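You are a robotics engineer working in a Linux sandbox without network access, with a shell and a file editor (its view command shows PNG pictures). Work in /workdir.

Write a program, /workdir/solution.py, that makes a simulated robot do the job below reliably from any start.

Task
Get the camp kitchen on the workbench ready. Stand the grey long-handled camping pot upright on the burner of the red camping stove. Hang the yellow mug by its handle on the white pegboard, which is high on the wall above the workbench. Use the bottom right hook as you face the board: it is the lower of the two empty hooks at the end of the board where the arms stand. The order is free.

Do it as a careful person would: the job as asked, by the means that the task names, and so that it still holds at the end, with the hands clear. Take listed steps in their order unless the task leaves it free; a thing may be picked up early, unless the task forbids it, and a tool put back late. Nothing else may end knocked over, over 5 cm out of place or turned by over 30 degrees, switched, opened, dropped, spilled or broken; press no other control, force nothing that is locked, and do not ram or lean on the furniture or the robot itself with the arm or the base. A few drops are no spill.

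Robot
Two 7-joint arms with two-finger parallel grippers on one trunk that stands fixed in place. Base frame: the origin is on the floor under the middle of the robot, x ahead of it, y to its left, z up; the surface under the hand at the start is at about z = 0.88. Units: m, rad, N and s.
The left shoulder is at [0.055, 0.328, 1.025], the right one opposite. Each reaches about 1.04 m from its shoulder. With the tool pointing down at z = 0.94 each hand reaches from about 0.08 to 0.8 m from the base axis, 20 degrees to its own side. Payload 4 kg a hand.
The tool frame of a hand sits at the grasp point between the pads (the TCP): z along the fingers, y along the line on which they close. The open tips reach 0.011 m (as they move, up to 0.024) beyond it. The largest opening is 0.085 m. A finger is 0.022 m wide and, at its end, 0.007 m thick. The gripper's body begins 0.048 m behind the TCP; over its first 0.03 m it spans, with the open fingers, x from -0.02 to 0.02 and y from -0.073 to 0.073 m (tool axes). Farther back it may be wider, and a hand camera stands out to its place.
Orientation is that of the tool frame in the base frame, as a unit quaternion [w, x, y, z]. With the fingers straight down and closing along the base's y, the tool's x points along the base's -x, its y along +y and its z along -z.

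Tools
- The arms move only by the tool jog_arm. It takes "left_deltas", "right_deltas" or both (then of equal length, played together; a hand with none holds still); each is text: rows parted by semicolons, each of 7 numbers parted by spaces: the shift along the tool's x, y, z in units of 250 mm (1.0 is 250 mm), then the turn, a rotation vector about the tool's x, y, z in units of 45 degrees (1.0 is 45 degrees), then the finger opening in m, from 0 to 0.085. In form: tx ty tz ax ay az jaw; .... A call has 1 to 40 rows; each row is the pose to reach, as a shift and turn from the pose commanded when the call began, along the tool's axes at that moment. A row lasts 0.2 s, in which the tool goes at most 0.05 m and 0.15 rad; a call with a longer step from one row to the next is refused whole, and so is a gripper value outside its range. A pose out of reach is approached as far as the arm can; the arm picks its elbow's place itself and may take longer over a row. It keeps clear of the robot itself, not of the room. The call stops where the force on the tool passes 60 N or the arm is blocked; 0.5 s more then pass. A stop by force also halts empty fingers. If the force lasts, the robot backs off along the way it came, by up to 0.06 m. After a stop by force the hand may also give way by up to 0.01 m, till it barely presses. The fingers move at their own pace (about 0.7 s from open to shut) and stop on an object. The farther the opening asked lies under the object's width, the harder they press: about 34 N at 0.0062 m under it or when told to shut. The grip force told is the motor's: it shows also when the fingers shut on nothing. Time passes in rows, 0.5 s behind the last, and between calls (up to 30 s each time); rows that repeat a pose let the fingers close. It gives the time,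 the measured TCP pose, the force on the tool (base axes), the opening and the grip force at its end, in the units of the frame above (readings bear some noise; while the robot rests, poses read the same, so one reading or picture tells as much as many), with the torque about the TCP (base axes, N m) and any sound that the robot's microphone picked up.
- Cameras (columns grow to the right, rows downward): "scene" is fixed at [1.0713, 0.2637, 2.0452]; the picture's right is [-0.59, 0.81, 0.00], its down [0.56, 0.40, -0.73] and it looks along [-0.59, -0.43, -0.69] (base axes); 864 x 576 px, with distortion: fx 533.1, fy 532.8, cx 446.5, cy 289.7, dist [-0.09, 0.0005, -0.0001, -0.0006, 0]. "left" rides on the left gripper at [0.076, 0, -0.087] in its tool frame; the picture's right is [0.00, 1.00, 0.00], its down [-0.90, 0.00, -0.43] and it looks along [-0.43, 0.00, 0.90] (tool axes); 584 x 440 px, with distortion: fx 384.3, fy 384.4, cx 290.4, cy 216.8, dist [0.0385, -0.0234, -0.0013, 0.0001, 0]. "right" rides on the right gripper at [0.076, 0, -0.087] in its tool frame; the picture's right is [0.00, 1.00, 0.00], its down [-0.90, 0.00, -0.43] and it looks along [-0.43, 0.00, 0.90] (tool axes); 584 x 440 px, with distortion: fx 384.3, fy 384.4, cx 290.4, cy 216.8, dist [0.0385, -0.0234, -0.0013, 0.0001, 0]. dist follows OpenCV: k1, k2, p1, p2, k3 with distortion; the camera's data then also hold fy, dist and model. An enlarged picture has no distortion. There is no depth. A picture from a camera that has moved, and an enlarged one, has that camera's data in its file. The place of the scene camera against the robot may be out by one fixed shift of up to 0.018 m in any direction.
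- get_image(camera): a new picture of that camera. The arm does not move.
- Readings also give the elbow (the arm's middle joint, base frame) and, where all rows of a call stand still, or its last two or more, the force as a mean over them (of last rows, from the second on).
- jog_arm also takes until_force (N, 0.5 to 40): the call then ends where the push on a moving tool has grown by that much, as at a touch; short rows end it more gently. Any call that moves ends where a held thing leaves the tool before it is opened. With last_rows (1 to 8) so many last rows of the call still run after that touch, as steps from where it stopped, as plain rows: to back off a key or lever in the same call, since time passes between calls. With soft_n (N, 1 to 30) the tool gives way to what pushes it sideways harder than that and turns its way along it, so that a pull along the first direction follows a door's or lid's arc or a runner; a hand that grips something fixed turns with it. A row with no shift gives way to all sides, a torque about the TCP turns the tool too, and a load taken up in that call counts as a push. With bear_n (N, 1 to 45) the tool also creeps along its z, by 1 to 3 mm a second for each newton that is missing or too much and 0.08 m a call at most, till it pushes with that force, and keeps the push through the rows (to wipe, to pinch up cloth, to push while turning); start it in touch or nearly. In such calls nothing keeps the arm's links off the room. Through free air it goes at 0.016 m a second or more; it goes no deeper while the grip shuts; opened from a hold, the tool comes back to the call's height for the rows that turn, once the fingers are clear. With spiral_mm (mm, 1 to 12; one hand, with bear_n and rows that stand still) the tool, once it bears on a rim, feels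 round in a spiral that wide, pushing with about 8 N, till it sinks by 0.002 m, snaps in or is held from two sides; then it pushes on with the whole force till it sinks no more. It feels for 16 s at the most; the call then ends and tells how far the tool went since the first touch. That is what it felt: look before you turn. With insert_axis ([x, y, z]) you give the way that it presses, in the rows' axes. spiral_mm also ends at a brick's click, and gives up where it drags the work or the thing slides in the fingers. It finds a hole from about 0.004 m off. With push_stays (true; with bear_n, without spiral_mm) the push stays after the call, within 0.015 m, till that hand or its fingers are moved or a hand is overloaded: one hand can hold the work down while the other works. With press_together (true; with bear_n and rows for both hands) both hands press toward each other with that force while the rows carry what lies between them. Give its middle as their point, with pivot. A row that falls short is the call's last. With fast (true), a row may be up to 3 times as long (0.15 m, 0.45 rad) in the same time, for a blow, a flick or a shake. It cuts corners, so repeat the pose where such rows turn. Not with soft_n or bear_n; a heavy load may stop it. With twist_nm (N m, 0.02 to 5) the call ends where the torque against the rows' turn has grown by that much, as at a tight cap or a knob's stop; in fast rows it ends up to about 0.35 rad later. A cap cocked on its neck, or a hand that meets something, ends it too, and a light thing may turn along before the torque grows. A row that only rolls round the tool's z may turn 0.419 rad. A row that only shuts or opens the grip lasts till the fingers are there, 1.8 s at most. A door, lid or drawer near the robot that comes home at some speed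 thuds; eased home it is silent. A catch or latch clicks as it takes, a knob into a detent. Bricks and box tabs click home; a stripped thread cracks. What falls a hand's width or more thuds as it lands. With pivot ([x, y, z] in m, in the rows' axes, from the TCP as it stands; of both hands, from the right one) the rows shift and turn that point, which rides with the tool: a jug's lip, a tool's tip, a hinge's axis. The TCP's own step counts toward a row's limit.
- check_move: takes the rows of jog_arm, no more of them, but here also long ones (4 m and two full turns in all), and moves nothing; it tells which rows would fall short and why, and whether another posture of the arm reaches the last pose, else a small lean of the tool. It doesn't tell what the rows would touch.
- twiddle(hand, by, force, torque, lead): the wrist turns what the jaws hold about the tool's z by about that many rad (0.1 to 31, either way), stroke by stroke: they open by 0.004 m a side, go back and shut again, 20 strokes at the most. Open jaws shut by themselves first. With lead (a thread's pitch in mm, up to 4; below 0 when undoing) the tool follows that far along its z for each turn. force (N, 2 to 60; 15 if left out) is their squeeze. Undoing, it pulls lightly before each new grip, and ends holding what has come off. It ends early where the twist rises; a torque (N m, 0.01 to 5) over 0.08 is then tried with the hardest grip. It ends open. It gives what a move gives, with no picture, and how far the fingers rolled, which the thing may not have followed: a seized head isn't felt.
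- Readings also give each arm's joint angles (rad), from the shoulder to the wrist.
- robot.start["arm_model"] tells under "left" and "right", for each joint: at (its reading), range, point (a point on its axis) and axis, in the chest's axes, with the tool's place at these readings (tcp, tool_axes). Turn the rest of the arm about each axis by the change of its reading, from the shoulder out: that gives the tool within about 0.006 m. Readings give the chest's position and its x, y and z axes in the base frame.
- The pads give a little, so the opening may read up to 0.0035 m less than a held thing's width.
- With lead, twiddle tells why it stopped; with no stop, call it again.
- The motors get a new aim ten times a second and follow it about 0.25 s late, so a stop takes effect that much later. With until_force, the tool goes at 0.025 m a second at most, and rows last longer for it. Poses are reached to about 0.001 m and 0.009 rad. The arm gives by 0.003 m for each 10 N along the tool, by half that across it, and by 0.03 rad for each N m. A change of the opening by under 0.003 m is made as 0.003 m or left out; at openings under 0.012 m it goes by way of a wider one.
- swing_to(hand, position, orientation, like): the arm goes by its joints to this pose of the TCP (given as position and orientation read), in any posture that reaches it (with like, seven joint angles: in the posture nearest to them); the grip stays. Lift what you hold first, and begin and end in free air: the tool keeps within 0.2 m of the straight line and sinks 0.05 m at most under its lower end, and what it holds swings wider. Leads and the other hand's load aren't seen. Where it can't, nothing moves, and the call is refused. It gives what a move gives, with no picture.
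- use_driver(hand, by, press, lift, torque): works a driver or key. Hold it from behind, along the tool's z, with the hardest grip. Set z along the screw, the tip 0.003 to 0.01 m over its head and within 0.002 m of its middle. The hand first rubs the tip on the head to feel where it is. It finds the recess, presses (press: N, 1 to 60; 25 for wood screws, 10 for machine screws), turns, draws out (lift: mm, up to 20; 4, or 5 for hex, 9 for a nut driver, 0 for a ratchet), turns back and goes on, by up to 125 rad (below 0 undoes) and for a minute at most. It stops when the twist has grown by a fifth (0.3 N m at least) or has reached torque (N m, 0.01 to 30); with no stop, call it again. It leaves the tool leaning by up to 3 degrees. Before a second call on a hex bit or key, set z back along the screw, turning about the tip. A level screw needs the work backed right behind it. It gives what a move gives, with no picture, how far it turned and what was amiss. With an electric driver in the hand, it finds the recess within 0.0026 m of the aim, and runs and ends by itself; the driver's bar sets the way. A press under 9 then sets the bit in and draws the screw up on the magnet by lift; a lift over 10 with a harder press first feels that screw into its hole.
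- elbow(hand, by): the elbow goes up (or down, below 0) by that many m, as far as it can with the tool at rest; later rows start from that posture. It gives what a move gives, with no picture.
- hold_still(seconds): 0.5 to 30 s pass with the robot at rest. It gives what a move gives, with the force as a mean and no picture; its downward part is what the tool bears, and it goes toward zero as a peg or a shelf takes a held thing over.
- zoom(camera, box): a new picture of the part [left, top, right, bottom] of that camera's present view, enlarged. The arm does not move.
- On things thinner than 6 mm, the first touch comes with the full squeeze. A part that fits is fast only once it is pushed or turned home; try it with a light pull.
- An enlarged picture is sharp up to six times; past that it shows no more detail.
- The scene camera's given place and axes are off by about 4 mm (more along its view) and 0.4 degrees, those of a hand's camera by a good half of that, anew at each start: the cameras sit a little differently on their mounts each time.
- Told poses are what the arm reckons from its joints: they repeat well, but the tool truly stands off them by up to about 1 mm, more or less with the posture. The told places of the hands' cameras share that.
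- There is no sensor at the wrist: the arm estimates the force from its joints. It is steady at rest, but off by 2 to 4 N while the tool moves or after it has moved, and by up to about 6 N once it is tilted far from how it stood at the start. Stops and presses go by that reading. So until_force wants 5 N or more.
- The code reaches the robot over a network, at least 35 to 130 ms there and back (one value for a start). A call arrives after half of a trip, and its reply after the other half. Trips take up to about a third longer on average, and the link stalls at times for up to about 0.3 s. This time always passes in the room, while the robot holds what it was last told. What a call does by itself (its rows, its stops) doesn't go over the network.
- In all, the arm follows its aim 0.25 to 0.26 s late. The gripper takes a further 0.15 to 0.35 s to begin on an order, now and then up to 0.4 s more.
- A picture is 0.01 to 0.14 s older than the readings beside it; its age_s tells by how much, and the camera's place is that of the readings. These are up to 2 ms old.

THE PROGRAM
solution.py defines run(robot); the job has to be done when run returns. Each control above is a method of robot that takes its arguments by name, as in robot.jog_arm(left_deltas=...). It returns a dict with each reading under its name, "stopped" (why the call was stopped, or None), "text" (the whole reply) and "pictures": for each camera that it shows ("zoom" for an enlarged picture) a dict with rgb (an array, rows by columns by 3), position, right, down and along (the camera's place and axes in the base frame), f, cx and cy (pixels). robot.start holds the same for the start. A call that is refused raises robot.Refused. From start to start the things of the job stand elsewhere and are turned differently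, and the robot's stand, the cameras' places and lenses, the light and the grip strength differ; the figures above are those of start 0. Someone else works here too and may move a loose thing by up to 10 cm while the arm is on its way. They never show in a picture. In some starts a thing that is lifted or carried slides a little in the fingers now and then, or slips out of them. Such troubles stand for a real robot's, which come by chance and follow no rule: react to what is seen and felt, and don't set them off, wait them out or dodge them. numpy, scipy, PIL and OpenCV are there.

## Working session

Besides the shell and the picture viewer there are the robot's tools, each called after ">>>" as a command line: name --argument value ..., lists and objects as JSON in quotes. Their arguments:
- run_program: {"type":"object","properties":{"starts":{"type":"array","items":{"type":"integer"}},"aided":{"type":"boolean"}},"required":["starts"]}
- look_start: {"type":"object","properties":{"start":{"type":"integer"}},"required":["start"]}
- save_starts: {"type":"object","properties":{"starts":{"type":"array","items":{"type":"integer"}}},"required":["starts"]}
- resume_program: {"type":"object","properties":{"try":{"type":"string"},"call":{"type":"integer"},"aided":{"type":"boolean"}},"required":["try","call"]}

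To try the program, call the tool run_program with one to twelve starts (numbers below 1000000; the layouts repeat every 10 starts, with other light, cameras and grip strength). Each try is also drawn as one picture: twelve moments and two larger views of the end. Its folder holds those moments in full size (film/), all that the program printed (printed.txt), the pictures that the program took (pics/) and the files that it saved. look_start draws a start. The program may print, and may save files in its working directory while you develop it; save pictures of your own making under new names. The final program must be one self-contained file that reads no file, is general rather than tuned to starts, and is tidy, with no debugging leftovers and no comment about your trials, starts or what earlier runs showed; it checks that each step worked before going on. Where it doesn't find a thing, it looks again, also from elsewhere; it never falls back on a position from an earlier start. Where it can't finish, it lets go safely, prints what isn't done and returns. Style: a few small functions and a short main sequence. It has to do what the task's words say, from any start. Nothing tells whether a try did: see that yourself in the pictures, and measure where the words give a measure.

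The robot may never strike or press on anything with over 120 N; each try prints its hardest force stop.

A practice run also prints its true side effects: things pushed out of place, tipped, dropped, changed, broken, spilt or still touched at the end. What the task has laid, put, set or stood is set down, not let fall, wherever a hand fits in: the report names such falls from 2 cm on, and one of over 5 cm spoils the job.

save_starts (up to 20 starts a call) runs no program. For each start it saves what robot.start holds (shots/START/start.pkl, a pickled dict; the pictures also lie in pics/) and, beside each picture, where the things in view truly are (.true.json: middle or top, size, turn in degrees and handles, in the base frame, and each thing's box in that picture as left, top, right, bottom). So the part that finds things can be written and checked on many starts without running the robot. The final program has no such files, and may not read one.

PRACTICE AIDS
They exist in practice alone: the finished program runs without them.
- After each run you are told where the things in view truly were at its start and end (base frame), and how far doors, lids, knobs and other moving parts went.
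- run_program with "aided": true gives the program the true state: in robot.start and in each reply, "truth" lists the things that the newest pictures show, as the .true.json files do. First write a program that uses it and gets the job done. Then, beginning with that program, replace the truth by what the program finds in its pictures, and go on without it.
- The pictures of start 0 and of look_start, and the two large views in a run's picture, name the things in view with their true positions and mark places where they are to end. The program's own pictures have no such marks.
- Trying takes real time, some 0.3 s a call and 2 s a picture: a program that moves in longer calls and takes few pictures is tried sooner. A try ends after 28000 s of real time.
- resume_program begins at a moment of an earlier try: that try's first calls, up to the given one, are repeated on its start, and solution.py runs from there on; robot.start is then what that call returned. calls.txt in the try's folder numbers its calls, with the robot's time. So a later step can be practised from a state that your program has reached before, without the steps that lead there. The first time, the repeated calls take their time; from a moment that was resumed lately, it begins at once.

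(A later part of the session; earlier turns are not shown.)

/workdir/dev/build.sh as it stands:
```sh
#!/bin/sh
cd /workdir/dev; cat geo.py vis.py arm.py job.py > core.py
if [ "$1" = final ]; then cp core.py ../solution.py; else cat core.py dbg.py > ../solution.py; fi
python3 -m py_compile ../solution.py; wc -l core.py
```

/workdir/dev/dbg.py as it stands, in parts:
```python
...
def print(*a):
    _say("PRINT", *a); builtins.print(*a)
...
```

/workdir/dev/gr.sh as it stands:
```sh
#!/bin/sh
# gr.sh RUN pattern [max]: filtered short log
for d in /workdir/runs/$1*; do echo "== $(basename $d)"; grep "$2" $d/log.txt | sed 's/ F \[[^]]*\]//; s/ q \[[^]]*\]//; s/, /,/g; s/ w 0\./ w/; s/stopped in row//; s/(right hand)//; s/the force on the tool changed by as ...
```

>>> run_program --starts '[100,101,102,103,104,105,106,107,108,109]' --aided false

```text
start 100: the program ran to its end; ended at 453 s after 193 calls; force stops 0; side effects: none; picture: runs/029_start100/film.png
truly, at the start (base frame, m): camping pot middle [0.424, -0.12, 0.923], turned 110.0 degrees; butane table stove trivet top [0.515, -0.41, 0.983], turned 180.0 degrees; mug middle [0.78, -0.139, 0.936], turned -90.0 degrees; bottom right pegboard hook top [0.632, -0.571, 1.553], turned 180.0 degrees; butane table stove knob middle [0.355, -0.271, 0.918], turned to 0.0 degrees (shut 0.0, open 180.0); butane canister middle [0.353, -0.41, 0.922], turned 180.0 degrees; butane table stove canister lock middle [0.333, -0.472, 0.936], slid to 0.0 (shut 0.0, open 0.016); butane table stove middle [0.47, -0.41, 0.931], turned 180.0 degrees; chalk drawer middle [0.384, -0.562, 1.278], slid to 0.0 (shut 0.0, open 0.105); felt pads drawer middle [0.281, -0.562, 1.278], slid to 0.0 (shut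 0.0, open 0.105); eyelets drawer middle [0.384, -0.562, 1.346], slid to 0.0 (shut 0.0, open 0.105); rivets drawer middle [0.281, -0.562, 1.346], slid to 0.0 (shut 0.0, open 0.105); empty seltzer can middle [0.58, -0.16, 0.941], turned -20.0 degrees; fuses drawer middle [0.384, -0.562, 1.414], slid to 0.0 (shut 0.0, open 0.105); cotters drawer middle [0.178, -0.562, 1.346], slid to 0.0 (shut 0.0, open 0.105); can crusher lever middle [0.731, -0.329, 1.231], turned to 88.0 degrees (shut 0.0, open 88.0)
truly, at the end (base frame, m): camping pot middle [0.458, -0.399, 1.026], turned -100.0 degrees; butane table stove trivet top [0.515, -0.41, 0.983], turned 180.0 degrees; mug middle [0.637, -0.562, 1.509], turned -83.0 degrees; bottom right pegboard hook top [0.632, -0.571, 1.553], turned 180.0 degrees; chalk drawer middle [0.384, -0.562, 1.278], slid to 0.0 (shut 0.0, open 0.105); eyelets drawer middle [0.384, -0.562, 1.346], slid to 0.0 (shut 0.0, open 0.105); fuses drawer middle [0.384, -0.562, 1.414], slid to 0.0 (shut 0.0, open 0.105); felt pads drawer middle [0.281, -0.562, 1.278], slid to 0.0 (shut 0.0, open 0.105); rivets drawer middle [0.281, -0.562, 1.346], slid to 0.0 (shut 0.0, open 0.105); can crusher lever middle [0.731, -0.329, 1.231], turned to 88.0 degrees (shut 0.0, open 88.0); wire nuts drawer middle [0.281, -0.562, 1.414], slid to 0.0 (shut 0.0, open 0.105); screws drawer middle [0.384, -0.562, 1.482], slid to 0.0 (shut 0.0, open 0.105); shims drawer middle [0.178, -0.562, 1.278], slid to 0.0 (shut 0.0, open 0.105); anchors drawer middle [0.281, -0.562, 1.482], slid to 0.0 (shut 0.0, open 0.105); cotters drawer middle [0.178, -0.562, 1.346], slid to 0.0 (shut 0.0, open 0.105); braces drawer middle [0.384, -0.562, 1.55], slid to 0.0 (shut 0.0, open 0.105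)
truly, parts that move: butane table stove knob turns from 0 (shut) to 180 (open) degrees: 0 at the start, 0 to 0 on the way, 0 at the end; butane table stove canister lock slides from 0 (shut) to 16 (open) mm: 0 at the start, 0 to 0 on the way, 0 at the end; chalk drawer slides from 0 (shut) to 105 (open) mm: 0 at the start, 0 to 0 on the way, 0 at the end; felt pads drawer slides from 0 (shut) to 105 (open) mm: 0 at the start, 0 to 0 on the way, 0 at the end; eyelets drawer slides from 0 (shut) to 105 (open) mm: 0 at the start, 0 to 0 on the way, 0 at the end; rivets drawer slides from 0 (shut) to 105 (open) mm: 0 at the start, 0 to 0 on the way, 0 at the end; fuses drawer slides from 0 (shut) to 105 (open) mm: 0 at the start, 0 to 0 on the way, 0 at the end; cotters drawer slides from 0 (shut) to 105 (open) mm: 0 at the start, 0 to 0 on the way, 0 at the end
Setback, hanging the mug: it is not where it was
Setback, hanging the mug: it slipped out of the fingers

start 101: the program ran to its end; ended at 330 s after 138 calls; force stops 0; side effects: none; picture: runs/029_start101/film.png
truly, at the start (base frame, m): camping pot middle [0.424, -0.12, 0.923], turned 110.0 degrees; butane table stove trivet top [0.515, -0.41, 0.983], turned 180.0 degrees; mug middle [0.78, -0.139, 0.936], turned -90.0 degrees; bottom right pegboard hook top [0.632, -0.571, 1.553], turned 180.0 degrees; butane table stove knob middle [0.355, -0.271, 0.918], turned to 0.0 degrees (shut 0.0, open 180.0); butane canister middle [0.353, -0.41, 0.922], turned 180.0 degrees; butane table stove canister lock middle [0.333, -0.472, 0.936], slid to 0.0 (shut 0.0, open 0.016); butane table stove middle [0.47, -0.41, 0.931], turned 180.0 degrees; chalk drawer middle [0.384, -0.562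, 1.278], slid to 0.0 (shut 0.0, open 0.105); felt pads drawer middle [0.281, -0.562, 1.278], slid to 0.0 (shut 0.0, open 0.105); eyelets drawer middle [0.384, -0.562, 1.346], slid to 0.0 (shut 0.0, open 0.105); rivets drawer middle [0.281, -0.562, 1.346], slid to 0.0 (shut 0.0, open 0.105); empty seltzer can middle [0.58, -0.16, 0.941], turned -20.0 degrees; shims drawer middle [0.178, -0.562, 1.278], slid to 0.0 (shut 0.0, open 0.105); fuses drawer middle [0.384, -0.562, 1.414], slid to 0.0 (shut 0.0, open 0.105); cotters drawer middle [0.178, -0.562, 1.346], slid to 0.0 (shut 0.0, open 0.105)
truly, at the end (base frame, m): camping pot middle [0.456, -0.4, 1.026], turned -100.0 degrees; butane table stove trivet top [0.515, -0.41, 0.983], turned 180.0 degrees; mug middle [0.637, -0.565, 1.509], turned -163.0 degrees; bottom right pegboard hook top [0.632, -0.571, 1.553], turned 180.0 degrees; chalk drawer middle [0.384, -0.562, 1.278], slid to 0.0 (shut 0.0, open 0.105); eyelets drawer middle [0.384, -0.562, 1.346], slid to 0.0 (shut 0.0, open 0.105); felt pads drawer middle [0.281, -0.562, 1.278], slid to 0.0 (shut 0.0, open 0.105); fuses drawer middle [0.384, -0.562, 1.414], slid to 0.0 (shut 0.0, open 0.105); rivets drawer middle [0.281, -0.562, 1.346], slid to 0.0 (shut 0.0, open 0.105); can crusher lever middle [0.731, -0.329, 1.231], turned to 88.0 degrees (shut 0.0, open 88.0); wire nuts drawer middle [0.281, -0.562, 1.414], slid to 0.0 (shut 0.0, open 0.105); screws drawer middle [0.384, -0.562, 1.482], slid to 0.0 (shut 0.0, open 0.105); shims drawer middle [0.178, -0.562, 1.278], slid to 0.0 (shut 0.0, open 0.105); anchors drawer middle [0.281, -0.562, 1.482], slid to 0.0 (shut 0.0, open 0.105); braces drawer middle [0.384, -0.562, 1.55], slid to 0.0 (shut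 0.0, open 0.105); butane table stove middle [0.47, -0.41, 0.931], turned 180.0 degrees
truly, parts that move: butane table stove knob turns from 0 (shut) to 180 (open) degrees: 0 at the start, 0 to 0 on the way, 0 at the end; butane table stove canister lock slides from 0 (shut) to 16 (open) mm: 0 at the start, 0 to 0 on the way, 0 at the end; chalk drawer slides from 0 (shut) to 105 (open) mm: 0 at the start, 0 to 0 on the way, 0 at the end; felt pads drawer slides from 0 (shut) to 105 (open) mm: 0 at the start, 0 to 0 on the way, 0 at the end; eyelets drawer slides from 0 (shut) to 105 (open) mm: 0 at the start, 0 to 0 on the way, 0 at the end; rivets drawer slides from 0 (shut) to 105 (open) mm: 0 at the start, 0 to 0 on the way, 0 at the end; shims drawer slides from 0 (shut) to 105 (open) mm: 0 at the start, 0 to 0 on the way, 0 at the end; fuses drawer slides from 0 (shut) to 105 (open) mm: 0 at the start, 0 to 0 on the way, 0 at the end

start 102: the program ran to its end; ended at 367 s after 159 calls; force stops 0; side effects: none; picture: runs/029_start102/film.png
truly, at the start (base frame, m): camping pot middle [0.424, -0.17, 0.923], turned 110.0 degrees; butane table stove trivet top [0.515, -0.46, 0.983], turned 180.0 degrees; mug middle [0.78, -0.189, 0.936], turned -90.0 degrees; bottom right pegboard hook top [0.632, -0.621, 1.553], turned 180.0 degrees; butane table stove knob middle [0.355, -0.321, 0.918], turned to 0.0 degrees (shut 0.0, open 180.0); butane canister middle [0.353, -0.46, 0.922], turned 180.0 degrees; butane table stove canister lock middle [0.333, -0.522, 0.936], slid to 0.0 (shut 0.0, open 0.016); butane table stove middle [0.47, -0.46, 0.931], turned 180.0 degrees; empty seltzer can middle [0.58, -0.21, 0.941], turned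 -20.0 degrees; chalk drawer middle [0.384, -0.612, 1.278], slid to 0.0 (shut 0.0, open 0.105); empty seltzer can middle [0.58, -0.13, 0.941], turned -90.0 degrees; eyelets drawer middle [0.384, -0.612, 1.346], slid to 0.0 (shut 0.0, open 0.105); rivets drawer middle [0.281, -0.612, 1.346], slid to 0.0 (shut 0.0, open 0.105); can crusher lever middle [0.731, -0.379, 1.231], turned to 88.0 degrees (shut 0.0, open 88.0); can crusher ram middle [0.75, -0.3, 1.108], slid to 0.115 (shut 0.0, open 0.115); fuses drawer middle [0.384, -0.612, 1.414], slid to 0.0 (shut 0.0, open 0.105)
truly, at the end (base frame, m): camping pot middle [0.476, -0.419, 1.026], turned -140.0 degrees; butane table stove trivet top [0.515, -0.46, 0.983], turned 180.0 degrees; mug middle [0.637, -0.617, 1.509], turned -14.0 degrees; bottom right pegboard hook top [0.632, -0.621, 1.553], turned 180.0 degrees; chalk drawer middle [0.384, -0.612, 1.278], slid to 0.0 (shut 0.0, open 0.105); felt pads drawer middle [0.281, -0.612, 1.278], slid to 0.0 (shut 0.0, open 0.105); eyelets drawer middle [0.384, -0.612, 1.346], slid to 0.0 (shut 0.0, open 0.105); rivets drawer middle [0.281, -0.612, 1.346], slid to 0.0 (shut 0.0, open 0.105); fuses drawer middle [0.384, -0.612, 1.414], slid to 0.0 (shut 0.0, open 0.105); butane table stove knob middle [0.355, -0.321, 0.918], turned to 0.0 degrees (shut 0.0, open 180.0); butane canister middle [0.353, -0.46, 0.922], turned 180.0 degrees; shims drawer middle [0.178, -0.612, 1.278], slid to 0.0 (shut 0.0, open 0.105); wire nuts drawer middle [0.281, -0.612, 1.414], slid to 0.0 (shut 0.0, open 0.105); butane table stove canister lock middle [0.333, -0.522, 0.936], slid to 0.0 (shut 0.0, open 0.016); butane table stove middle [0.47, -0.46, 0.931], turned 180.0 degrees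; cotters drawer middle [0.178, -0.612, 1.346], slid to 0.0 (shut 0.0, open 0.105)
truly, parts that move: butane table stove knob turns from 0 (shut) to 180 (open) degrees: 0 at the start, 0 to 0 on the way, 0 at the end; butane table stove canister lock slides from 0 (shut) to 16 (open) mm: 0 at the start, 0 to 0 on the way, 0 at the end; chalk drawer slides from 0 (shut) to 105 (open) mm: 0 at the start, 0 to 0 on the way, 0 at the end; eyelets drawer slides from 0 (shut) to 105 (open) mm: 0 at the start, 0 to 0 on the way, 0 at the end; rivets drawer slides from 0 (shut) to 105 (open) mm: 0 at the start, 0 to 0 on the way, 0 at the end; can crusher lever turns from 0 (shut) to 88 (open) degrees: 88 at the start, 88 to 88 on the way, 88 at the end; can crusher ram slides from 0 (shut) to 115 (open) mm: 115 at the start, 115 to 115 on the way, 115 at the end; fuses drawer slides from 0 (shut) to 105 (open) mm: 0 at the start, 0 to 0 on the way, 0 at the end
Setback, hanging the mug: the arm did not get there
NOT DONE, hanging the mug: it was not to be seen on the bench

start 103: the program ran to its end; ended at 313 s after 134 calls; force stops 0; side effects: none; picture: runs/029_start103/film.png
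truly, at the start (base frame, m): camping pot middle [0.474, -0.12, 0.923], turned 110.0 degrees; butane table stove trivet top [0.565, -0.41, 0.983], turned 180.0 degrees; mug middle [0.83, -0.139, 0.936], turned -90.0 degrees; bottom right pegboard hook top [0.682, -0.571, 1.553], turned 180.0 degrees; butane table stove knob middle [0.405, -0.271, 0.918], turned to 0.0 degrees (shut 0.0, open 180.0); butane canister middle [0.403, -0.41, 0.922], turned 180.0 degrees; butane table stove canister lock middle [0.383, -0.472, 0.936], slid to 0.0 (shut 0.0, open 0.016); felt pads drawer middle [0.331, -0.562, 1.278], slid to 0.0 (shut 0.0, open 0.105); chalk drawer middle [0.434, -0.562, 1.278], slid to 0.0 (shut 0.0, open 0.105); butane table stove middle [0.52, -0.41, 0.931], turned 180.0 degrees; shims drawer middle [0.228, -0.562, 1.278], slid to 0.0 (shut 0.0, open 0.105); rivets drawer middle [0.331, -0.562, 1.346], slid to 0.0 (shut 0.0, open 0.105); eyelets drawer middle [0.434, -0.562, 1.346], slid to 0.0 (shut 0.0, open 0.105); cotters drawer middle [0.228, -0.562, 1.346], slid to 0.0 (shut 0.0, open 0.105); empty seltzer can middle [0.63, -0.16, 0.941], turned -20.0 degrees; wire nuts drawer middle [0.331, -0.562, 1.414], slid to 0.0 (shut 0.0, open 0.105)
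truly, at the end (base frame, m): camping pot middle [0.508, -0.399, 1.026], turned -100.0 degrees; butane table stove trivet top [0.565, -0.41, 0.983], turned 180.0 degrees; mug middle [0.686, -0.566, 1.509], turned -174.0 degrees; bottom right pegboard hook top [0.682, -0.571, 1.553], turned 180.0 degrees; can crusher lever middle [0.781, -0.329, 1.231], turned to 88.0 degrees (shut 0.0, open 88.0); chalk drawer middle [0.434, -0.562, 1.278], slid to 0.0 (shut 0.0, open 0.105); eyelets drawer middle [0.434, -0.562, 1.346], slid to 0.0 (shut 0.0, open 0.105); fuses drawer middle [0.434, -0.562, 1.414], slid to 0.0 (shut 0.0, open 0.105); can crusher ram middle [0.8, -0.25, 1.108], slid to 0.115 (shut 0.0, open 0.115); felt pads drawer middle [0.331, -0.562, 1.278], slid to 0.0 (shut 0.0, open 0.105); rivets drawer middle [0.331, -0.562, 1.346], slid to 0.0 (shut 0.0, open 0.105); screws drawer middle [0.434, -0.562, 1.482], slid to 0.0 (shut 0.0, open 0.105); wire nuts drawer middle [0.331, -0.562, 1.414], slid to 0.0 (shut 0.0, open 0.105); butane table stove middle [0.52, -0.41, 0.931], turned 180.0 degrees; braces drawer middle [0.434, -0.562, 1.55], slid to 0.0 (shut 0.0, open 0.105); anchors drawer middle [0.331, -0.562, 1.482], slid to 0.0 (shut 0.0, open 0.105)
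truly, parts that move: butane table stove knob turns from 0 (shut) to 180 (open) degrees: 0 at the start, 0 to 0 on the way, 0 at the end; butane table stove canister lock slides from 0 (shut) to 16 (open) mm: 0 at the start, 0 to 0 on the way, 0 at the end; felt pads drawer slides from 0 (shut) to 105 (open) mm: 0 at the start, 0 to 0 on the way, 0 at the end; chalk drawer slides from 0 (shut) to 105 (open) mm: 0 at the start, 0 to 0 on the way, 0 at the end; shims drawer slides from 0 (shut) to 105 (open) mm: 0 at the start, 0 to 0 on the way, 0 at the end; rivets drawer slides from 0 (shut) to 105 (open) mm: 0 at the start, 0 to 0 on the way, 0 at the end; eyelets drawer slides from 0 (shut) to 105 (open) mm: 0 at the start, 0 to 0 on the way, 0 at the end; cotters drawer slides from 0 (shut) to 105 (open) mm: 0 at the start, 0 to 0 on the way, 0 at the end

start 104: the program ran to its end; ended at 400 s after 158 calls; force stops 0; side effects: none; picture: runs/029_start104/film.png
truly, at the start (base frame, m): camping pot middle [0.424, -0.12, 0.923], turned 110.0 degrees; butane table stove trivet top [0.515, -0.41, 0.983], turned 180.0 degrees; mug middle [0.78, -0.139, 0.936], turned -90.0 degrees; bottom right pegboard hook top [0.632, -0.571, 1.553], turned 180.0 degrees; butane table stove knob middle [0.355, -0.271, 0.918], turned to 0.0 degrees (shut 0.0, open 180.0); butane canister middle [0.353, -0.41, 0.922], turned 180.0 degrees; butane table stove canister lock middle [0.333, -0.472, 0.936], slid to 0.0 (shut 0.0, open 0.016); butane table stove middle [0.47, -0.41, 0.931], turned 180.0 degrees; chalk drawer middle [0.384, -0.562, 1.278], slid to 0.0 (shut 0.0, open 0.105); felt pads drawer middle [0.281, -0.562, 1.278], slid to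 0.0 (shut 0.0, open 0.105); eyelets drawer middle [0.384, -0.562, 1.346], slid to 0.0 (shut 0.0, open 0.105); rivets drawer middle [0.281, -0.562, 1.346], slid to 0.0 (shut 0.0, open 0.105); empty seltzer can middle [0.58, -0.16, 0.941], turned -20.0 degrees; shims drawer middle [0.178, -0.562, 1.278], slid to 0.0 (shut 0.0, open 0.105); fuses drawer middle [0.384, -0.562, 1.414], slid to 0.0 (shut 0.0, open 0.105); cotters drawer middle [0.178, -0.562, 1.346], slid to 0.0 (shut 0.0, open 0.105)
truly, at the end (base frame, m): camping pot middle [0.458, -0.401, 1.026], turned -100.0 degrees; butane table stove trivet top [0.515, -0.41, 0.983], turned 180.0 degrees; mug middle [0.636, -0.564, 1.509], turned 174.0 degrees; bottom right pegboard hook top [0.632, -0.571, 1.553], turned 180.0 degrees; chalk drawer middle [0.384, -0.562, 1.278], slid to 0.0 (shut 0.0, open 0.105); eyelets drawer middle [0.384, -0.562, 1.346], slid to 0.0 (shut 0.0, open 0.105); fuses drawer middle [0.384, -0.562, 1.414], slid to 0.0 (shut 0.0, open 0.105); felt pads drawer middle [0.281, -0.562, 1.278], slid to 0.0 (shut 0.0, open 0.105); rivets drawer middle [0.281, -0.562, 1.346], slid to 0.0 (shut 0.0, open 0.105); can crusher lever middle [0.731, -0.329, 1.231], turned to 88.0 degrees (shut 0.0, open 88.0); wire nuts drawer middle [0.281, -0.562, 1.414], slid to 0.0 (shut 0.0, open 0.105); screws drawer middle [0.384, -0.562, 1.482], slid to 0.0 (shut 0.0, open 0.105); shims drawer middle [0.178, -0.562, 1.278], slid to 0.0 (shut 0.0, open 0.105); anchors drawer middle [0.281, -0.562, 1.482], slid to 0.0 (shut 0.0, open 0.105); cotters drawer middle [0.178, -0.562, 1.346], slid to 0.0 (shut 0.0, open 0.105); braces drawer middle [0.384, -0.562, 1.55], slid to 0.0 (shut 0.0, open 0.105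)
truly, parts that move: butane table stove knob turns from 0 (shut) to 180 (open) degrees: 0 at the start, 0 to 0 on the way, 0 at the end; butane table stove canister lock slides from 0 (shut) to 16 (open) mm: 0 at the start, 0 to 0 on the way, 0 at the end; chalk drawer slides from 0 (shut) to 105 (open) mm: 0 at the start, 0 to 0 on the way, 0 at the end; felt pads drawer slides from 0 (shut) to 105 (open) mm: 0 at the start, 0 to 0 on the way, 0 at the end; eyelets drawer slides from 0 (shut) to 105 (open) mm: 0 at the start, 0 to 0 on the way, 0 at the end; rivets drawer slides from 0 (shut) to 105 (open) mm: 0 at the start, 0 to 0 on the way, 0 at the end; shims drawer slides from 0 (shut) to 105 (open) mm: 0 at the start, 0 to 0 on the way, 0 at the end; fuses drawer slides from 0 (shut) to 105 (open) mm: 0 at the start, 0 to 0 on the way, 0 at the end
Setback, hanging the mug: it is not where it was
Setback, hanging the mug: it slipped out of the fingers

start 105: the program ran to its end; ended at 368 s after 159 calls; force stops 0; side effects: none; picture: runs/029_start105/film.png
truly, at the start (base frame, m): camping pot middle [0.474, -0.22, 0.923], turned 110.0 degrees; butane table stove trivet top [0.565, -0.51, 0.983], turned 180.0 degrees; mug middle [0.83, -0.239, 0.936], turned -90.0 degrees; bottom right pegboard hook top [0.682, -0.671, 1.553], turned 180.0 degrees; butane table stove knob middle [0.405, -0.371, 0.918], turned to 0.0 degrees (shut 0.0, open 180.0); butane canister middle [0.403, -0.51, 0.922], turned 180.0 degrees; butane table stove canister lock middle [0.383, -0.572, 0.936], slid to 0.0 (shut 0.0, open 0.016); butane table stove middle [0.52, -0.51, 0.931], turned 180.0 degrees; empty seltzer can middle [0.63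, -0.26, 0.941], turned -20.0 degrees; empty seltzer can middle [0.63, -0.18, 0.941], turned -90.0 degrees; felt pads drawer middle [0.331, -0.662, 1.278], slid to 0.0 (shut 0.0, open 0.105); chalk drawer middle [0.434, -0.662, 1.278], slid to 0.0 (shut 0.0, open 0.105); shims drawer middle [0.228, -0.662, 1.278], slid to 0.0 (shut 0.0, open 0.105); rivets drawer middle [0.331, -0.662, 1.346], slid to 0.0 (shut 0.0, open 0.105); eyelets drawer middle [0.434, -0.662, 1.346], slid to 0.0 (shut 0.0, open 0.105); cotters drawer middle [0.228, -0.662, 1.346], slid to 0.0 (shut 0.0, open 0.105)
truly, at the end (base frame, m): camping pot middle [0.508, -0.497, 1.026], turned -100.0 degrees; butane table stove trivet top [0.565, -0.51, 0.983], turned 180.0 degrees; mug middle [0.686, -0.666, 1.509], turned -149.0 degrees; bottom right pegboard hook top [0.682, -0.671, 1.553], turned 180.0 degrees; butane table stove knob middle [0.405, -0.371, 0.918], turned to 0.0 degrees (shut 0.0, open 180.0); chalk drawer middle [0.434, -0.662, 1.278], slid to 0.0 (shut 0.0, open 0.105); can crusher lever middle [0.781, -0.429, 1.231], turned to 88.0 degrees (shut 0.0, open 88.0); eyelets drawer middle [0.434, -0.662, 1.346], slid to 0.0 (shut 0.0, open 0.105); butane canister middle [0.403, -0.51, 0.922], turned 180.0 degrees; empty seltzer can middle [0.63, -0.26, 0.941], turned -20.0 degrees; butane table stove middle [0.52, -0.51, 0.931], turned 180.0 degrees; felt pads drawer middle [0.331, -0.662, 1.278], slid to 0.0 (shut 0.0, open 0.105); can crusher ram middle [0.8, -0.35, 1.108], slid to 0.115 (shut 0.0, open 0.115); butane table stove canister lock middle [0.383, -0.572, 0.936], slid to 0.0 (shut 0.0, open 0.016); rivets drawer middle [0.331, -0.662, 1.346], slid to 0.0 (shut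 0.0, open 0.105); fuses drawer middle [0.434, -0.662, 1.414], slid to 0.0 (shut 0.0, open 0.105)
truly, parts that move: butane table stove knob turns from 0 (shut) to 180 (open) degrees: 0 at the start, 0 to 0 on the way, 0 at the end; butane table stove canister lock slides from 0 (shut) to 16 (open) mm: 0 at the start, 0 to 0 on the way, 0 at the end; felt pads drawer slides from 0 (shut) to 105 (open) mm: 0 at the start, 0 to 0 on the way, 0 at the end; chalk drawer slides from 0 (shut) to 105 (open) mm: 0 at the start, 0 to 0 on the way, 0 at the end; shims drawer slides from 0 (shut) to 105 (open) mm: 0 at the start, 0 to 0 on the way, 0 at the end; rivets drawer slides from 0 (shut) to 105 (open) mm: 0 at the start, 0 to 0 on the way, 0 at the end; eyelets drawer slides from 0 (shut) to 105 (open) mm: 0 at the start, 0 to 0 on the way, 0 at the end; cotters drawer slides from 0 (shut) to 105 (open) mm: 0 at the start, 0 to 0 on the way, 0 at the end
Setback, hanging the mug: it is not where it was

start 106: the program ran to its end; ended at 334 s after 137 calls; force stops 0; side effects: none; picture: runs/029_start106/film.png
truly, at the start (base frame, m): camping pot middle [0.424, -0.12, 0.923], turned 110.0 degrees; butane table stove trivet top [0.515, -0.41, 0.983], turned 180.0 degrees; mug middle [0.78, -0.139, 0.936], turned -90.0 degrees; bottom right pegboard hook top [0.632, -0.571, 1.553], turned 180.0 degrees; butane table stove knob middle [0.355, -0.271, 0.918], turned to 0.0 degrees (shut 0.0, open 180.0); butane canister middle [0.353, -0.41, 0.922], turned 180.0 degrees; butane table stove canister lock middle [0.333, -0.472, 0.936], slid to 0.0 (shut 0.0, open 0.016); butane table stove middle [0.47, -0.41, 0.931], turned 180.0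 degrees; chalk drawer middle [0.384, -0.562, 1.278], slid to 0.0 (shut 0.0, open 0.105); felt pads drawer middle [0.281, -0.562, 1.278], slid to 0.0 (shut 0.0, open 0.105); eyelets drawer middle [0.384, -0.562, 1.346], slid to 0.0 (shut 0.0, open 0.105); rivets drawer middle [0.281, -0.562, 1.346], slid to 0.0 (shut 0.0, open 0.105); empty seltzer can middle [0.58, -0.16, 0.941], turned -20.0 degrees; shims drawer middle [0.178, -0.562, 1.278], slid to 0.0 (shut 0.0, open 0.105); fuses drawer middle [0.384, -0.562, 1.414], slid to 0.0 (shut 0.0, open 0.105); cotters drawer middle [0.178, -0.562, 1.346], slid to 0.0 (shut 0.0, open 0.105)
truly, at the end (base frame, m): camping pot middle [0.456, -0.399, 1.026], turned -100.0 degrees; butane table stove trivet top [0.515, -0.41, 0.983], turned 180.0 degrees; mug middle [0.637, -0.565, 1.509], turned -131.0 degrees; bottom right pegboard hook top [0.632, -0.571, 1.553], turned 180.0 degrees; chalk drawer middle [0.384, -0.562, 1.278], slid to 0.0 (shut 0.0, open 0.105); eyelets drawer middle [0.384, -0.562, 1.346], slid to 0.0 (shut 0.0, open 0.105); felt pads drawer middle [0.281, -0.562, 1.278], slid to 0.0 (shut 0.0, open 0.105); fuses drawer middle [0.384, -0.562, 1.414], slid to 0.0 (shut 0.0, open 0.105); rivets drawer middle [0.281, -0.562, 1.346], slid to 0.0 (shut 0.0, open 0.105); can crusher lever middle [0.731, -0.329, 1.231], turned to 88.0 degrees (shut 0.0, open 88.0); wire nuts drawer middle [0.281, -0.562, 1.414], slid to 0.0 (shut 0.0, open 0.105); screws drawer middle [0.384, -0.562, 1.482], slid to 0.0 (shut 0.0, open 0.105); shims drawer middle [0.178, -0.562, 1.278], slid to 0.0 (shut 0.0, open 0.105); anchors drawer middle [0.281, -0.562, 1.482], slid to 0.0 (shut 0.0, open 0.105); cotters drawer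 middle [0.178, -0.562, 1.346], slid to 0.0 (shut 0.0, open 0.105); butane table stove middle [0.47, -0.41, 0.931], turned 180.0 degrees
truly, parts that move: butane table stove knob turns from 0 (shut) to 180 (open) degrees: 0 at the start, 0 to 0 on the way, 0 at the end; butane table stove canister lock slides from 0 (shut) to 16 (open) mm: 0 at the start, 0 to 0 on the way, 0 at the end; chalk drawer slides from 0 (shut) to 105 (open) mm: 0 at the start, 0 to 0 on the way, 0 at the end; felt pads drawer slides from 0 (shut) to 105 (open) mm: 0 at the start, 0 to 0 on the way, 0 at the end; eyelets drawer slides from 0 (shut) to 105 (open) mm: 0 at the start, 0 to 0 on the way, 0 at the end; rivets drawer slides from 0 (shut) to 105 (open) mm: 0 at the start, 0 to 0 on the way, 0 at the end; shims drawer slides from 0 (shut) to 105 (open) mm: 0 at the start, 0 to 0 on the way, 0 at the end; fuses drawer slides from 0 (shut) to 105 (open) mm: 0 at the start, 0 to 0 on the way, 0 at the end

start 107: the program ran to its end; ended at 329 s after 138 calls; force stops 0; side effects: none; picture: runs/029_start107/film.png
truly, at the start (base frame, m): camping pot middle [0.474, -0.17, 0.923], turned 110.0 degrees; butane table stove trivet top [0.565, -0.46, 0.983], turned 180.0 degrees; mug middle [0.83, -0.189, 0.936], turned -90.0 degrees; bottom right pegboard hook top [0.682, -0.621, 1.553], turned 180.0 degrees; butane table stove knob middle [0.405, -0.321, 0.918], turned to 0.0 degrees (shut 0.0, open 180.0); butane canister middle [0.403, -0.46, 0.922], turned 180.0 degrees; butane table stove canister lock middle [0.383, -0.522, 0.936], slid to 0.0 (shut 0.0, open 0.016); butane table stove middle [0.52, -0.46, 0.931], turned 180.0 degrees; felt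 pads drawer middle [0.331, -0.612, 1.278], slid to 0.0 (shut 0.0, open 0.105); chalk drawer middle [0.434, -0.612, 1.278], slid to 0.0 (shut 0.0, open 0.105); empty seltzer can middle [0.63, -0.21, 0.941], turned -20.0 degrees; shims drawer middle [0.228, -0.612, 1.278], slid to 0.0 (shut 0.0, open 0.105); rivets drawer middle [0.331, -0.612, 1.346], slid to 0.0 (shut 0.0, open 0.105); eyelets drawer middle [0.434, -0.612, 1.346], slid to 0.0 (shut 0.0, open 0.105); empty seltzer can middle [0.63, -0.13, 0.941], turned -90.0 degrees; cotters drawer middle [0.228, -0.612, 1.346], slid to 0.0 (shut 0.0, open 0.105)
truly, at the end (base frame, m): camping pot middle [0.509, -0.448, 1.026], turned -100.0 degrees; butane table stove trivet top [0.565, -0.46, 0.983], turned 180.0 degrees; mug middle [0.687, -0.616, 1.509], turned -29.0 degrees; bottom right pegboard hook top [0.682, -0.621, 1.553], turned 180.0 degrees; chalk drawer middle [0.434, -0.612, 1.278], slid to 0.0 (shut 0.0, open 0.105); eyelets drawer middle [0.434, -0.612, 1.346], slid to 0.0 (shut 0.0, open 0.105); felt pads drawer middle [0.331, -0.612, 1.278], slid to 0.0 (shut 0.0, open 0.105); rivets drawer middle [0.331, -0.612, 1.346], slid to 0.0 (shut 0.0, open 0.105); fuses drawer middle [0.434, -0.612, 1.414], slid to 0.0 (shut 0.0, open 0.105); wire nuts drawer middle [0.331, -0.612, 1.414], slid to 0.0 (shut 0.0, open 0.105); butane table stove knob middle [0.405, -0.321, 0.918], turned to 0.0 degrees (shut 0.0, open 180.0); can crusher lever middle [0.781, -0.379, 1.231], turned to 88.0 degrees (shut 0.0, open 88.0); shims drawer middle [0.228, -0.612, 1.278], slid to 0.0 (shut 0.0, open 0.105); butane canister middle [0.403, -0.46, 0.922], turned 180.0 degrees; butane table stove canister lock middle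 [0.383, -0.522, 0.936], slid to 0.0 (shut 0.0, open 0.016); screws drawer middle [0.434, -0.612, 1.482], slid to 0.0 (shut 0.0, open 0.105)
truly, parts that move: butane table stove knob turns from 0 (shut) to 180 (open) degrees: 0 at the start, 0 to 0 on the way, 0 at the end; butane table stove canister lock slides from 0 (shut) to 16 (open) mm: 0 at the start, 0 to 0 on the way, 0 at the end; felt pads drawer slides from 0 (shut) to 105 (open) mm: 0 at the start, 0 to 0 on the way, 0 at the end; chalk drawer slides from 0 (shut) to 105 (open) mm: 0 at the start, 0 to 0 on the way, 0 at the end; shims drawer slides from 0 (shut) to 105 (open) mm: 0 at the start, 0 to 0 on the way, 0 at the end; rivets drawer slides from 0 (shut) to 105 (open) mm: 0 at the start, 0 to 0 on the way, 0 at the end; eyelets drawer slides from 0 (shut) to 105 (open) mm: 0 at the start, 0 to 0 on the way, 0 at the end; cotters drawer slides from 0 (shut) to 105 (open) mm: 0 at the start, 0 to 0 on the way, 0 at the end

start 108: the program ran to its end; ended at 335 s after 139 calls; force stops 0; side effects: none; picture: runs/029_start108/film.png
truly, at the start (base frame, m): camping pot middle [0.424, -0.12, 0.923], turned 110.0 degrees; butane table stove trivet top [0.515, -0.41, 0.983], turned 180.0 degrees; mug middle [0.78, -0.139, 0.936], turned -90.0 degrees; bottom right pegboard hook top [0.632, -0.571, 1.553], turned 180.0 degrees; butane table stove knob middle [0.355, -0.271, 0.918], turned to 0.0 degrees (shut 0.0, open 180.0); butane canister middle [0.353, -0.41, 0.922], turned 180.0 degrees; butane table stove canister lock middle [0.333, -0.472, 0.936], slid to 0.0 (shut 0.0, open 0.016); butane table stove middle [0.47, -0.41, 0.931], turned 180.0 degrees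; chalk drawer middle [0.384, -0.562, 1.278], slid to 0.0 (shut 0.0, open 0.105); felt pads drawer middle [0.281, -0.562, 1.278], slid to 0.0 (shut 0.0, open 0.105); eyelets drawer middle [0.384, -0.562, 1.346], slid to 0.0 (shut 0.0, open 0.105); rivets drawer middle [0.281, -0.562, 1.346], slid to 0.0 (shut 0.0, open 0.105); empty seltzer can middle [0.58, -0.16, 0.941], turned -20.0 degrees; shims drawer middle [0.178, -0.562, 1.278], slid to 0.0 (shut 0.0, open 0.105); fuses drawer middle [0.384, -0.562, 1.414], slid to 0.0 (shut 0.0, open 0.105); cotters drawer middle [0.178, -0.562, 1.346], slid to 0.0 (shut 0.0, open 0.105)
truly, at the end (base frame, m): camping pot middle [0.458, -0.399, 1.026], turned -100.0 degrees; butane table stove trivet top [0.515, -0.41, 0.983], turned 180.0 degrees; mug middle [0.637, -0.564, 1.509], turned -1.0 degrees; bottom right pegboard hook top [0.632, -0.571, 1.553], turned 180.0 degrees; chalk drawer middle [0.384, -0.562, 1.278], slid to 0.0 (shut 0.0, open 0.105); eyelets drawer middle [0.384, -0.562, 1.346], slid to 0.0 (shut 0.0, open 0.105); felt pads drawer middle [0.281, -0.562, 1.278], slid to 0.0 (shut 0.0, open 0.105); fuses drawer middle [0.384, -0.562, 1.414], slid to 0.0 (shut 0.0, open 0.105); rivets drawer middle [0.281, -0.562, 1.346], slid to 0.0 (shut 0.0, open 0.105); can crusher lever middle [0.731, -0.329, 1.231], turned to 88.0 degrees (shut 0.0, open 88.0); wire nuts drawer middle [0.281, -0.562, 1.414], slid to 0.0 (shut 0.0, open 0.105); screws drawer middle [0.384, -0.562, 1.482], slid to 0.0 (shut 0.0, open 0.105); shims drawer middle [0.178, -0.562, 1.278], slid to 0.0 (shut 0.0, open 0.105); anchors drawer middle [0.281, -0.562, 1.482], slid to 0.0 (shut 0.0, open 0.105); cotters drawer middle [0.178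, -0.562, 1.346], slid to 0.0 (shut 0.0, open 0.105); butane table stove middle [0.47, -0.41, 0.931], turned 180.0 degrees
truly, parts that move: butane table stove knob turns from 0 (shut) to 180 (open) degrees: 0 at the start, 0 to 0 on the way, 0 at the end; butane table stove canister lock slides from 0 (shut) to 16 (open) mm: 0 at the start, 0 to 0 on the way, 0 at the end; chalk drawer slides from 0 (shut) to 105 (open) mm: 0 at the start, 0 to 0 on the way, 0 at the end; felt pads drawer slides from 0 (shut) to 105 (open) mm: 0 at the start, 0 to 0 on the way, 0 at the end; eyelets drawer slides from 0 (shut) to 105 (open) mm: 0 at the start, 0 to 0 on the way, 0 at the end; rivets drawer slides from 0 (shut) to 105 (open) mm: 0 at the start, 0 to 0 on the way, 0 at the end; shims drawer slides from 0 (shut) to 105 (open) mm: 0 at the start, 0 to 0 on the way, 0 at the end; fuses drawer slides from 0 (shut) to 105 (open) mm: 0 at the start, 0 to 0 on the way, 0 at the end

start 109: the program ran to its end; ended at 399 s after 157 calls; force stops 0; side effects: none; picture: runs/029_start109/film.png
truly, at the start (base frame, m): camping pot middle [0.424, -0.12, 0.923], turned 110.0 degrees; butane table stove trivet top [0.515, -0.41, 0.983], turned 180.0 degrees; mug middle [0.78, -0.139, 0.936], turned -90.0 degrees; bottom right pegboard hook top [0.632, -0.571, 1.553], turned 180.0 degrees; butane table stove knob middle [0.355, -0.271, 0.918], turned to 0.0 degrees (shut 0.0, open 180.0); butane canister middle [0.353, -0.41, 0.922], turned 180.0 degrees; butane table stove canister lock middle [0.333, -0.472, 0.936], slid to 0.0 (shut 0.0, open 0.016); butane table stove middle [0.47, -0.41, 0.931], turned 180.0 degrees; chalk drawer middle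 [0.384, -0.562, 1.278], slid to 0.0 (shut 0.0, open 0.105); felt pads drawer middle [0.281, -0.562, 1.278], slid to 0.0 (shut 0.0, open 0.105); eyelets drawer middle [0.384, -0.562, 1.346], slid to 0.0 (shut 0.0, open 0.105); rivets drawer middle [0.281, -0.562, 1.346], slid to 0.0 (shut 0.0, open 0.105); empty seltzer can middle [0.58, -0.16, 0.941], turned -20.0 degrees; shims drawer middle [0.178, -0.562, 1.278], slid to 0.0 (shut 0.0, open 0.105); fuses drawer middle [0.384, -0.562, 1.414], slid to 0.0 (shut 0.0, open 0.105); cotters drawer middle [0.178, -0.562, 1.346], slid to 0.0 (shut 0.0, open 0.105)
truly, at the end (base frame, m): camping pot middle [0.456, -0.4, 1.026], turned -100.0 degrees; butane table stove trivet top [0.515, -0.41, 0.983], turned 180.0 degrees; mug middle [0.636, -0.567, 1.509], turned -125.0 degrees; bottom right pegboard hook top [0.632, -0.571, 1.553], turned 180.0 degrees; chalk drawer middle [0.384, -0.562, 1.278], slid to 0.0 (shut 0.0, open 0.105); eyelets drawer middle [0.384, -0.562, 1.346], slid to 0.0 (shut 0.0, open 0.105); felt pads drawer middle [0.281, -0.562, 1.278], slid to 0.0 (shut 0.0, open 0.105); fuses drawer middle [0.384, -0.562, 1.414], slid to 0.0 (shut 0.0, open 0.105); rivets drawer middle [0.281, -0.562, 1.346], slid to 0.0 (shut 0.0, open 0.105); can crusher lever middle [0.731, -0.329, 1.231], turned to 88.0 degrees (shut 0.0, open 88.0); wire nuts drawer middle [0.281, -0.562, 1.414], slid to 0.0 (shut 0.0, open 0.105); screws drawer middle [0.384, -0.562, 1.482], slid to 0.0 (shut 0.0, open 0.105); shims drawer middle [0.178, -0.562, 1.278], slid to 0.0 (shut 0.0, open 0.105); anchors drawer middle [0.281, -0.562, 1.482], slid to 0.0 (shut 0.0, open 0.105); cotters drawer middle [0.178, -0.562, 1.346],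 slid to 0.0 (shut 0.0, open 0.105); butane table stove middle [0.47, -0.41, 0.931], turned 180.0 degrees
truly, parts that move: butane table stove knob turns from 0 (shut) to 180 (open) degrees: 0 at the start, 0 to 0 on the way, 0 at the end; butane table stove canister lock slides from 0 (shut) to 16 (open) mm: 0 at the start, 0 to 0 on the way, 0 at the end; chalk drawer slides from 0 (shut) to 105 (open) mm: 0 at the start, 0 to 0 on the way, 0 at the end; felt pads drawer slides from 0 (shut) to 105 (open) mm: 0 at the start, 0 to 0 on the way, 0 at the end; eyelets drawer slides from 0 (shut) to 105 (open) mm: 0 at the start, 0 to 0 on the way, 0 at the end; rivets drawer slides from 0 (shut) to 105 (open) mm: 0 at the start, 0 to 0 on the way, 0 at the end; shims drawer slides from 0 (shut) to 105 (open) mm: 0 at the start, 0 to 0 on the way, 0 at the end; fuses drawer slides from 0 (shut) to 105 (open) mm: 0 at the start, 0 to 0 on the way, 0 at the end
Setback, hanging the mug: it is not where it was
```

```bash
cd /workdir; cp solution.py dev/final_v1.py; sed -n '112,142p' runs/029_start102/calls.txt | cut -c1-100 | tr '\n' ';'; sh dev/build.sh
```

```text
112 288.0 s get_image;113 289.5 s jog_arm;114 291.9 s jog_arm;115 294.4 s swing_to;116 296.3 s swing_to;117 296.4 s get_image;118 297.4 s jog_arm;119 299.4 s jog_arm;120 300.9 s jog_arm;121 302.7 s jog_arm;122 305.3 s jog_arm;123 308.2 s jog_arm;124 309.3 s jog_arm;125 311.0 s jog_arm;126 312.4 s jog_arm;127 312.4 s get_image;128 316.1 s swing_to;129 316.9 s jog_arm;130 318.8 s jog_arm;131 319.6 s jog_arm;132 320.3 s jog_arm;133 324.3 s swing_to;134 327.1 s swing_to;135 327.1 s get_image;136 328.9 s get_image;137 331.4 s swing_to;138 331.4 s get_image;139 335.1 s swing_to;140 335.1 s get_image;141 338.3 s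 swing_to;142 338.4 s get_image;976 core.py
```

>>> run_program --starts '[102]' --aided true

```text
start 102: the program ran to its end; ended at 332 s after 137 calls; force stops 0; side effects: none; picture: runs/030_start102/film.png
truly, at the start (base frame, m): camping pot middle [0.424, -0.17, 0.923], turned 110.0 degrees; butane table stove trivet top [0.515, -0.46, 0.983], turned 180.0 degrees; mug middle [0.78, -0.189, 0.936], turned -90.0 degrees; bottom right pegboard hook top [0.632, -0.621, 1.553], turned 180.0 degrees; butane table stove knob middle [0.355, -0.321, 0.918], turned to 0.0 degrees (shut 0.0, open 180.0); butane canister middle [0.353, -0.46, 0.922], turned 180.0 degrees; butane table stove canister lock middle [0.333, -0.522, 0.936], slid to 0.0 (shut 0.0, open 0.016); butane table stove middle [0.47, -0.46, 0.931], turned 180.0 degrees; empty seltzer can middle [0.58, -0.21, 0.941], turned -20.0 degrees; chalk drawer middle [0.384, -0.612, 1.278], slid to 0.0 (shut 0.0, open 0.105); empty seltzer can middle [0.58, -0.13, 0.941], turned -90.0 degrees; eyelets drawer middle [0.384, -0.612, 1.346], slid to 0.0 (shut 0.0, open 0.105); rivets drawer middle [0.281, -0.612, 1.346], slid to 0.0 (shut 0.0, open 0.105); can crusher lever middle [0.731, -0.379, 1.231], turned to 88.0 degrees (shut 0.0, open 88.0); can crusher ram middle [0.75, -0.3, 1.108], slid to 0.115 (shut 0.0, open 0.115); fuses drawer middle [0.384, -0.612, 1.414], slid to 0.0 (shut 0.0, open 0.105)
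truly, at the end (base frame, m): camping pot middle [0.476, -0.417, 1.026], turned -140.0 degrees; butane table stove trivet top [0.515, -0.46, 0.983], turned 180.0 degrees; mug middle [0.637, -0.618, 1.509], turned -20.0 degrees; bottom right pegboard hook top [0.632, -0.621, 1.553], turned 180.0 degrees; chalk drawer middle [0.384, -0.612, 1.278], slid to 0.0 (shut 0.0, open 0.105); felt pads drawer middle [0.281, -0.612, 1.278], slid to 0.0 (shut 0.0, open 0.105); eyelets drawer middle [0.384, -0.612, 1.346], slid to 0.0 (shut 0.0, open 0.105); rivets drawer middle [0.281, -0.612, 1.346], slid to 0.0 (shut 0.0, open 0.105); fuses drawer middle [0.384, -0.612, 1.414], slid to 0.0 (shut 0.0, open 0.105); butane table stove knob middle [0.355, -0.321, 0.918], turned to 0.0 degrees (shut 0.0, open 180.0); butane canister middle [0.353, -0.46, 0.922], turned 180.0 degrees; shims drawer middle [0.178, -0.612, 1.278], slid to 0.0 (shut 0.0, open 0.105); wire nuts drawer middle [0.281, -0.612, 1.414], slid to 0.0 (shut 0.0, open 0.105); butane table stove canister lock middle [0.333, -0.522, 0.936], slid to 0.0 (shut 0.0, open 0.016); butane table stove middle [0.47, -0.46, 0.931], turned 180.0 degrees; cotters drawer middle [0.178, -0.612, 1.346], slid to 0.0 (shut 0.0, open 0.105)
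truly, parts that move: butane table stove knob turns from 0 (shut) to 180 (open) degrees: 0 at the start, 0 to 0 on the way, 0 at the end; butane table stove canister lock slides from 0 (shut) to 16 (open) mm: 0 at the start, 0 to 0 on the way, 0 at the end; chalk drawer slides from 0 (shut) to 105 (open) mm: 0 at the start, 0 to 0 on the way, 0 at the end; eyelets drawer slides from 0 (shut) to 105 (open) mm: 0 at the start, 0 to 0 on the way, 0 at the end; rivets drawer slides from 0 (shut) to 105 (open) mm: 0 at the start, 0 to 0 on the way, 0 at the end; can crusher lever turns from 0 (shut) to 88 (open) degrees: 88 at the start, 88 to 88 on the way, 88 at the end; can crusher ram slides from 0 (shut) to 115 (open) mm: 115 at the start, 115 to 115 on the way, 115 at the end; fuses drawer slides from 0 (shut) to 105 (open) mm: 0 at the start, 0 to 0 on the way, 0 at the end
```

```bash
cd /workdir; cat > solution.py <<'E'
def run(robot):
    s = robot.start
    print(s.get("stopped"))
    print({k: v for k, v in s.items() if k.startswith("right_")})
    print(s.get("text", "")[:400])
E
W=170 sh dev/gr.sh 030_start102 "hang_mug" 12; grep "hang_mug swing" runs/030_start102/log.txt | cut -c1-150
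```

```text
== 030_start102
#125 t312 hang_mug glide (.588 -.600 1.4752 y26 t57) w0851 e-.17 mug[.637,-.618,1.509] y-2.0 t89 
#126 t313 hang_mug glide (.545 -.548 1.4322 y26 t57) w0851 e-.12 mug[.637,-.618,1.509] y-2.0 t89 
hangs in hang_mug -> True
#128 t319 hang_mug swing (.542 -.424 1.4051 y28 t65) w0851 e-.07 mug[.637,-.618,1.509] y-2.0 t89 
#129 t321 hang_mug swing (.539 -.300 1.3793 y29 t73) w0851 e-.07 mug[.637,-.618,1.509] y-2.0 t89 
   #128 t319 hang_mug swing (0.5427 -0.4244 1.4051 y28 t65) w 0.0851 q [-1.8, -0.7, -1.5, 1.9, 1.8, 0.8, -0.6] e-0.07 F [-3.7, -0.2, -1.7] pot[0.476, 
   #129 t321 hang_mug swing (0.5396 -0.3003 1.3793 y29 t73) w 0.0851 q [-1.7, -0.7, -1.8, 1.6, 1.4, 1.2, -0.2] e-0.07 F [-1.2, -1.9, -0.3] pot[0.476, 
```

>>> resume_program --try "029_start102" --call 128

```text
start 102: the program ran to its end; ended at 317 s after 0 calls; force stops 0; side effects: none; picture: runs/031_start102/film.png
truly, at the start (base frame, m): camping pot middle [0.424, -0.17, 0.923], turned 110.0 degrees; butane table stove trivet top [0.515, -0.46, 0.983], turned 180.0 degrees; mug middle [0.78, -0.189, 0.936], turned -90.0 degrees; bottom right pegboard hook top [0.632, -0.621, 1.553], turned 180.0 degrees; butane table stove knob middle [0.355, -0.321, 0.918], turned to 0.0 degrees (shut 0.0, open 180.0); butane canister middle [0.353, -0.46, 0.922], turned 180.0 degrees; butane table stove canister lock middle [0.333, -0.522, 0.936], slid to 0.0 (shut 0.0, open 0.016); butane table stove middle [0.47, -0.46, 0.931], turned 180.0 degrees; empty seltzer can middle [0.58, -0.21, 0.941], turned -20.0 degrees; chalk drawer middle [0.384, -0.612, 1.278], slid to 0.0 (shut 0.0, open 0.105); empty seltzer can middle [0.58, -0.13, 0.941], turned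 -90.0 degrees; eyelets drawer middle [0.384, -0.612, 1.346], slid to 0.0 (shut 0.0, open 0.105); rivets drawer middle [0.281, -0.612, 1.346], slid to 0.0 (shut 0.0, open 0.105); can crusher lever middle [0.731, -0.379, 1.231], turned to 88.0 degrees (shut 0.0, open 88.0); can crusher ram middle [0.75, -0.3, 1.108], slid to 0.115 (shut 0.0, open 0.115); fuses drawer middle [0.384, -0.612, 1.414], slid to 0.0 (shut 0.0, open 0.105)
truly, at the end (base frame, m): camping pot middle [0.476, -0.42, 1.026], turned -140.0 degrees; mug middle [0.637, -0.618, 1.509], turned -16.0 degrees; bottom right pegboard hook top [0.632, -0.621, 1.553], turned 180.0 degrees; fuses drawer middle [0.384, -0.612, 1.414], slid to 0.0 (shut 0.0, open 0.105); eyelets drawer middle [0.384, -0.612, 1.346], slid to 0.0 (shut 0.0, open 0.105); screws drawer middle [0.384, -0.612, 1.482], slid to 0.0 (shut 0.0, open 0.105); can crusher lever middle [0.731, -0.379, 1.231], turned to 88.0 degrees (shut 0.0, open 88.0); chalk drawer middle [0.384, -0.612, 1.278], slid to 0.0 (shut 0.0, open 0.105); braces drawer middle [0.384, -0.612, 1.55], slid to 0.0 (shut 0.0, open 0.105); wire nuts drawer middle [0.281, -0.612, 1.414], slid to 0.0 (shut 0.0, open 0.105); small nuts drawer middle [0.384, -0.612, 1.618], slid to 0.0 (shut 0.0, open 0.105); rivets drawer middle [0.281, -0.612, 1.346], slid to 0.0 (shut 0.0, open 0.105); anchors drawer middle [0.281, -0.612, 1.482], slid to 0.0 (shut 0.0, open 0.105); felt pads drawer middle [0.281, -0.612, 1.278], slid to 0.0 (shut 0.0, open 0.105); knobs drawer middle [0.281, -0.612, 1.55], slid to 0.0 (shut 0.0, open 0.105); mid nuts drawer middle [0.281, -0.612, 1.618], slid to 0.0 (shut 0.0, open 0.105)
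truly, parts that move: butane table stove knob turns from 0 (shut) to 180 (open) degrees: 0 at the start, 0 to 0 on the way, 0 at the end; butane table stove canister lock slides from 0 (shut) to 16 (open) mm: 0 at the start, 0 to 0 on the way, 0 at the end; chalk drawer slides from 0 (shut) to 105 (open) mm: 0 at the start, 0 to 0 on the way, 0 at the end; eyelets drawer slides from 0 (shut) to 105 (open) mm: 0 at the start, 0 to 0 on the way, 0 at the end; rivets drawer slides from 0 (shut) to 105 (open) mm: 0 at the start, 0 to 0 on the way, 0 at the end; can crusher lever turns from 0 (shut) to 88 (open) degrees: 88 at the start, 88 to 88 on the way, 88 at the end; can crusher ram slides from 0 (shut) to 115 (open) mm: 115 at the start, 115 to 115 on the way, 115 at the end; fuses drawer slides from 0 (shut) to 105 (open) mm: 0 at the start, 0 to 0 on the way, 0 at the end
None
{'right_position': [0.5422, -0.4243, 1.407], 'right_orientation': [0.832, 0.483, 0.238, 0.135], 'right_contact_force': [-2.1, -0.9, -2.3], 'right_ft_torque': [-0.53, -0.34, 0.12], 'right_width': 0.0851, 'right_gripper_force': 0.0, 'right_joint angles': [-1.772, -0.667, -1.52, 1.899, 1.81, 0.822, -0.574], 'right_elbow': [0.1019, -0.068, 1.3511]}
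time_s: 316.6
left_position: [0.3736, 0.3348, 1.1288]
left_orientation: [0.0, 0.0, 1.0, -0.001]
left_contact_force: [-0.9, -0.5, -0.4]
left_ft_torque: [0.03, -0.08, 0.0]
left_width: 0.0851
left_gripper_force: 0.1
left_joint angles: [-1.862, -0.26, -1.452, 1.569, -0.26, 1.604, -2.735]
left_elbow: [0.082, 0.218, 1.4301]
right_position: [0.5422, -0.4243, 1.407]
right_orientation: [0.832, 0.483, 0.238
```

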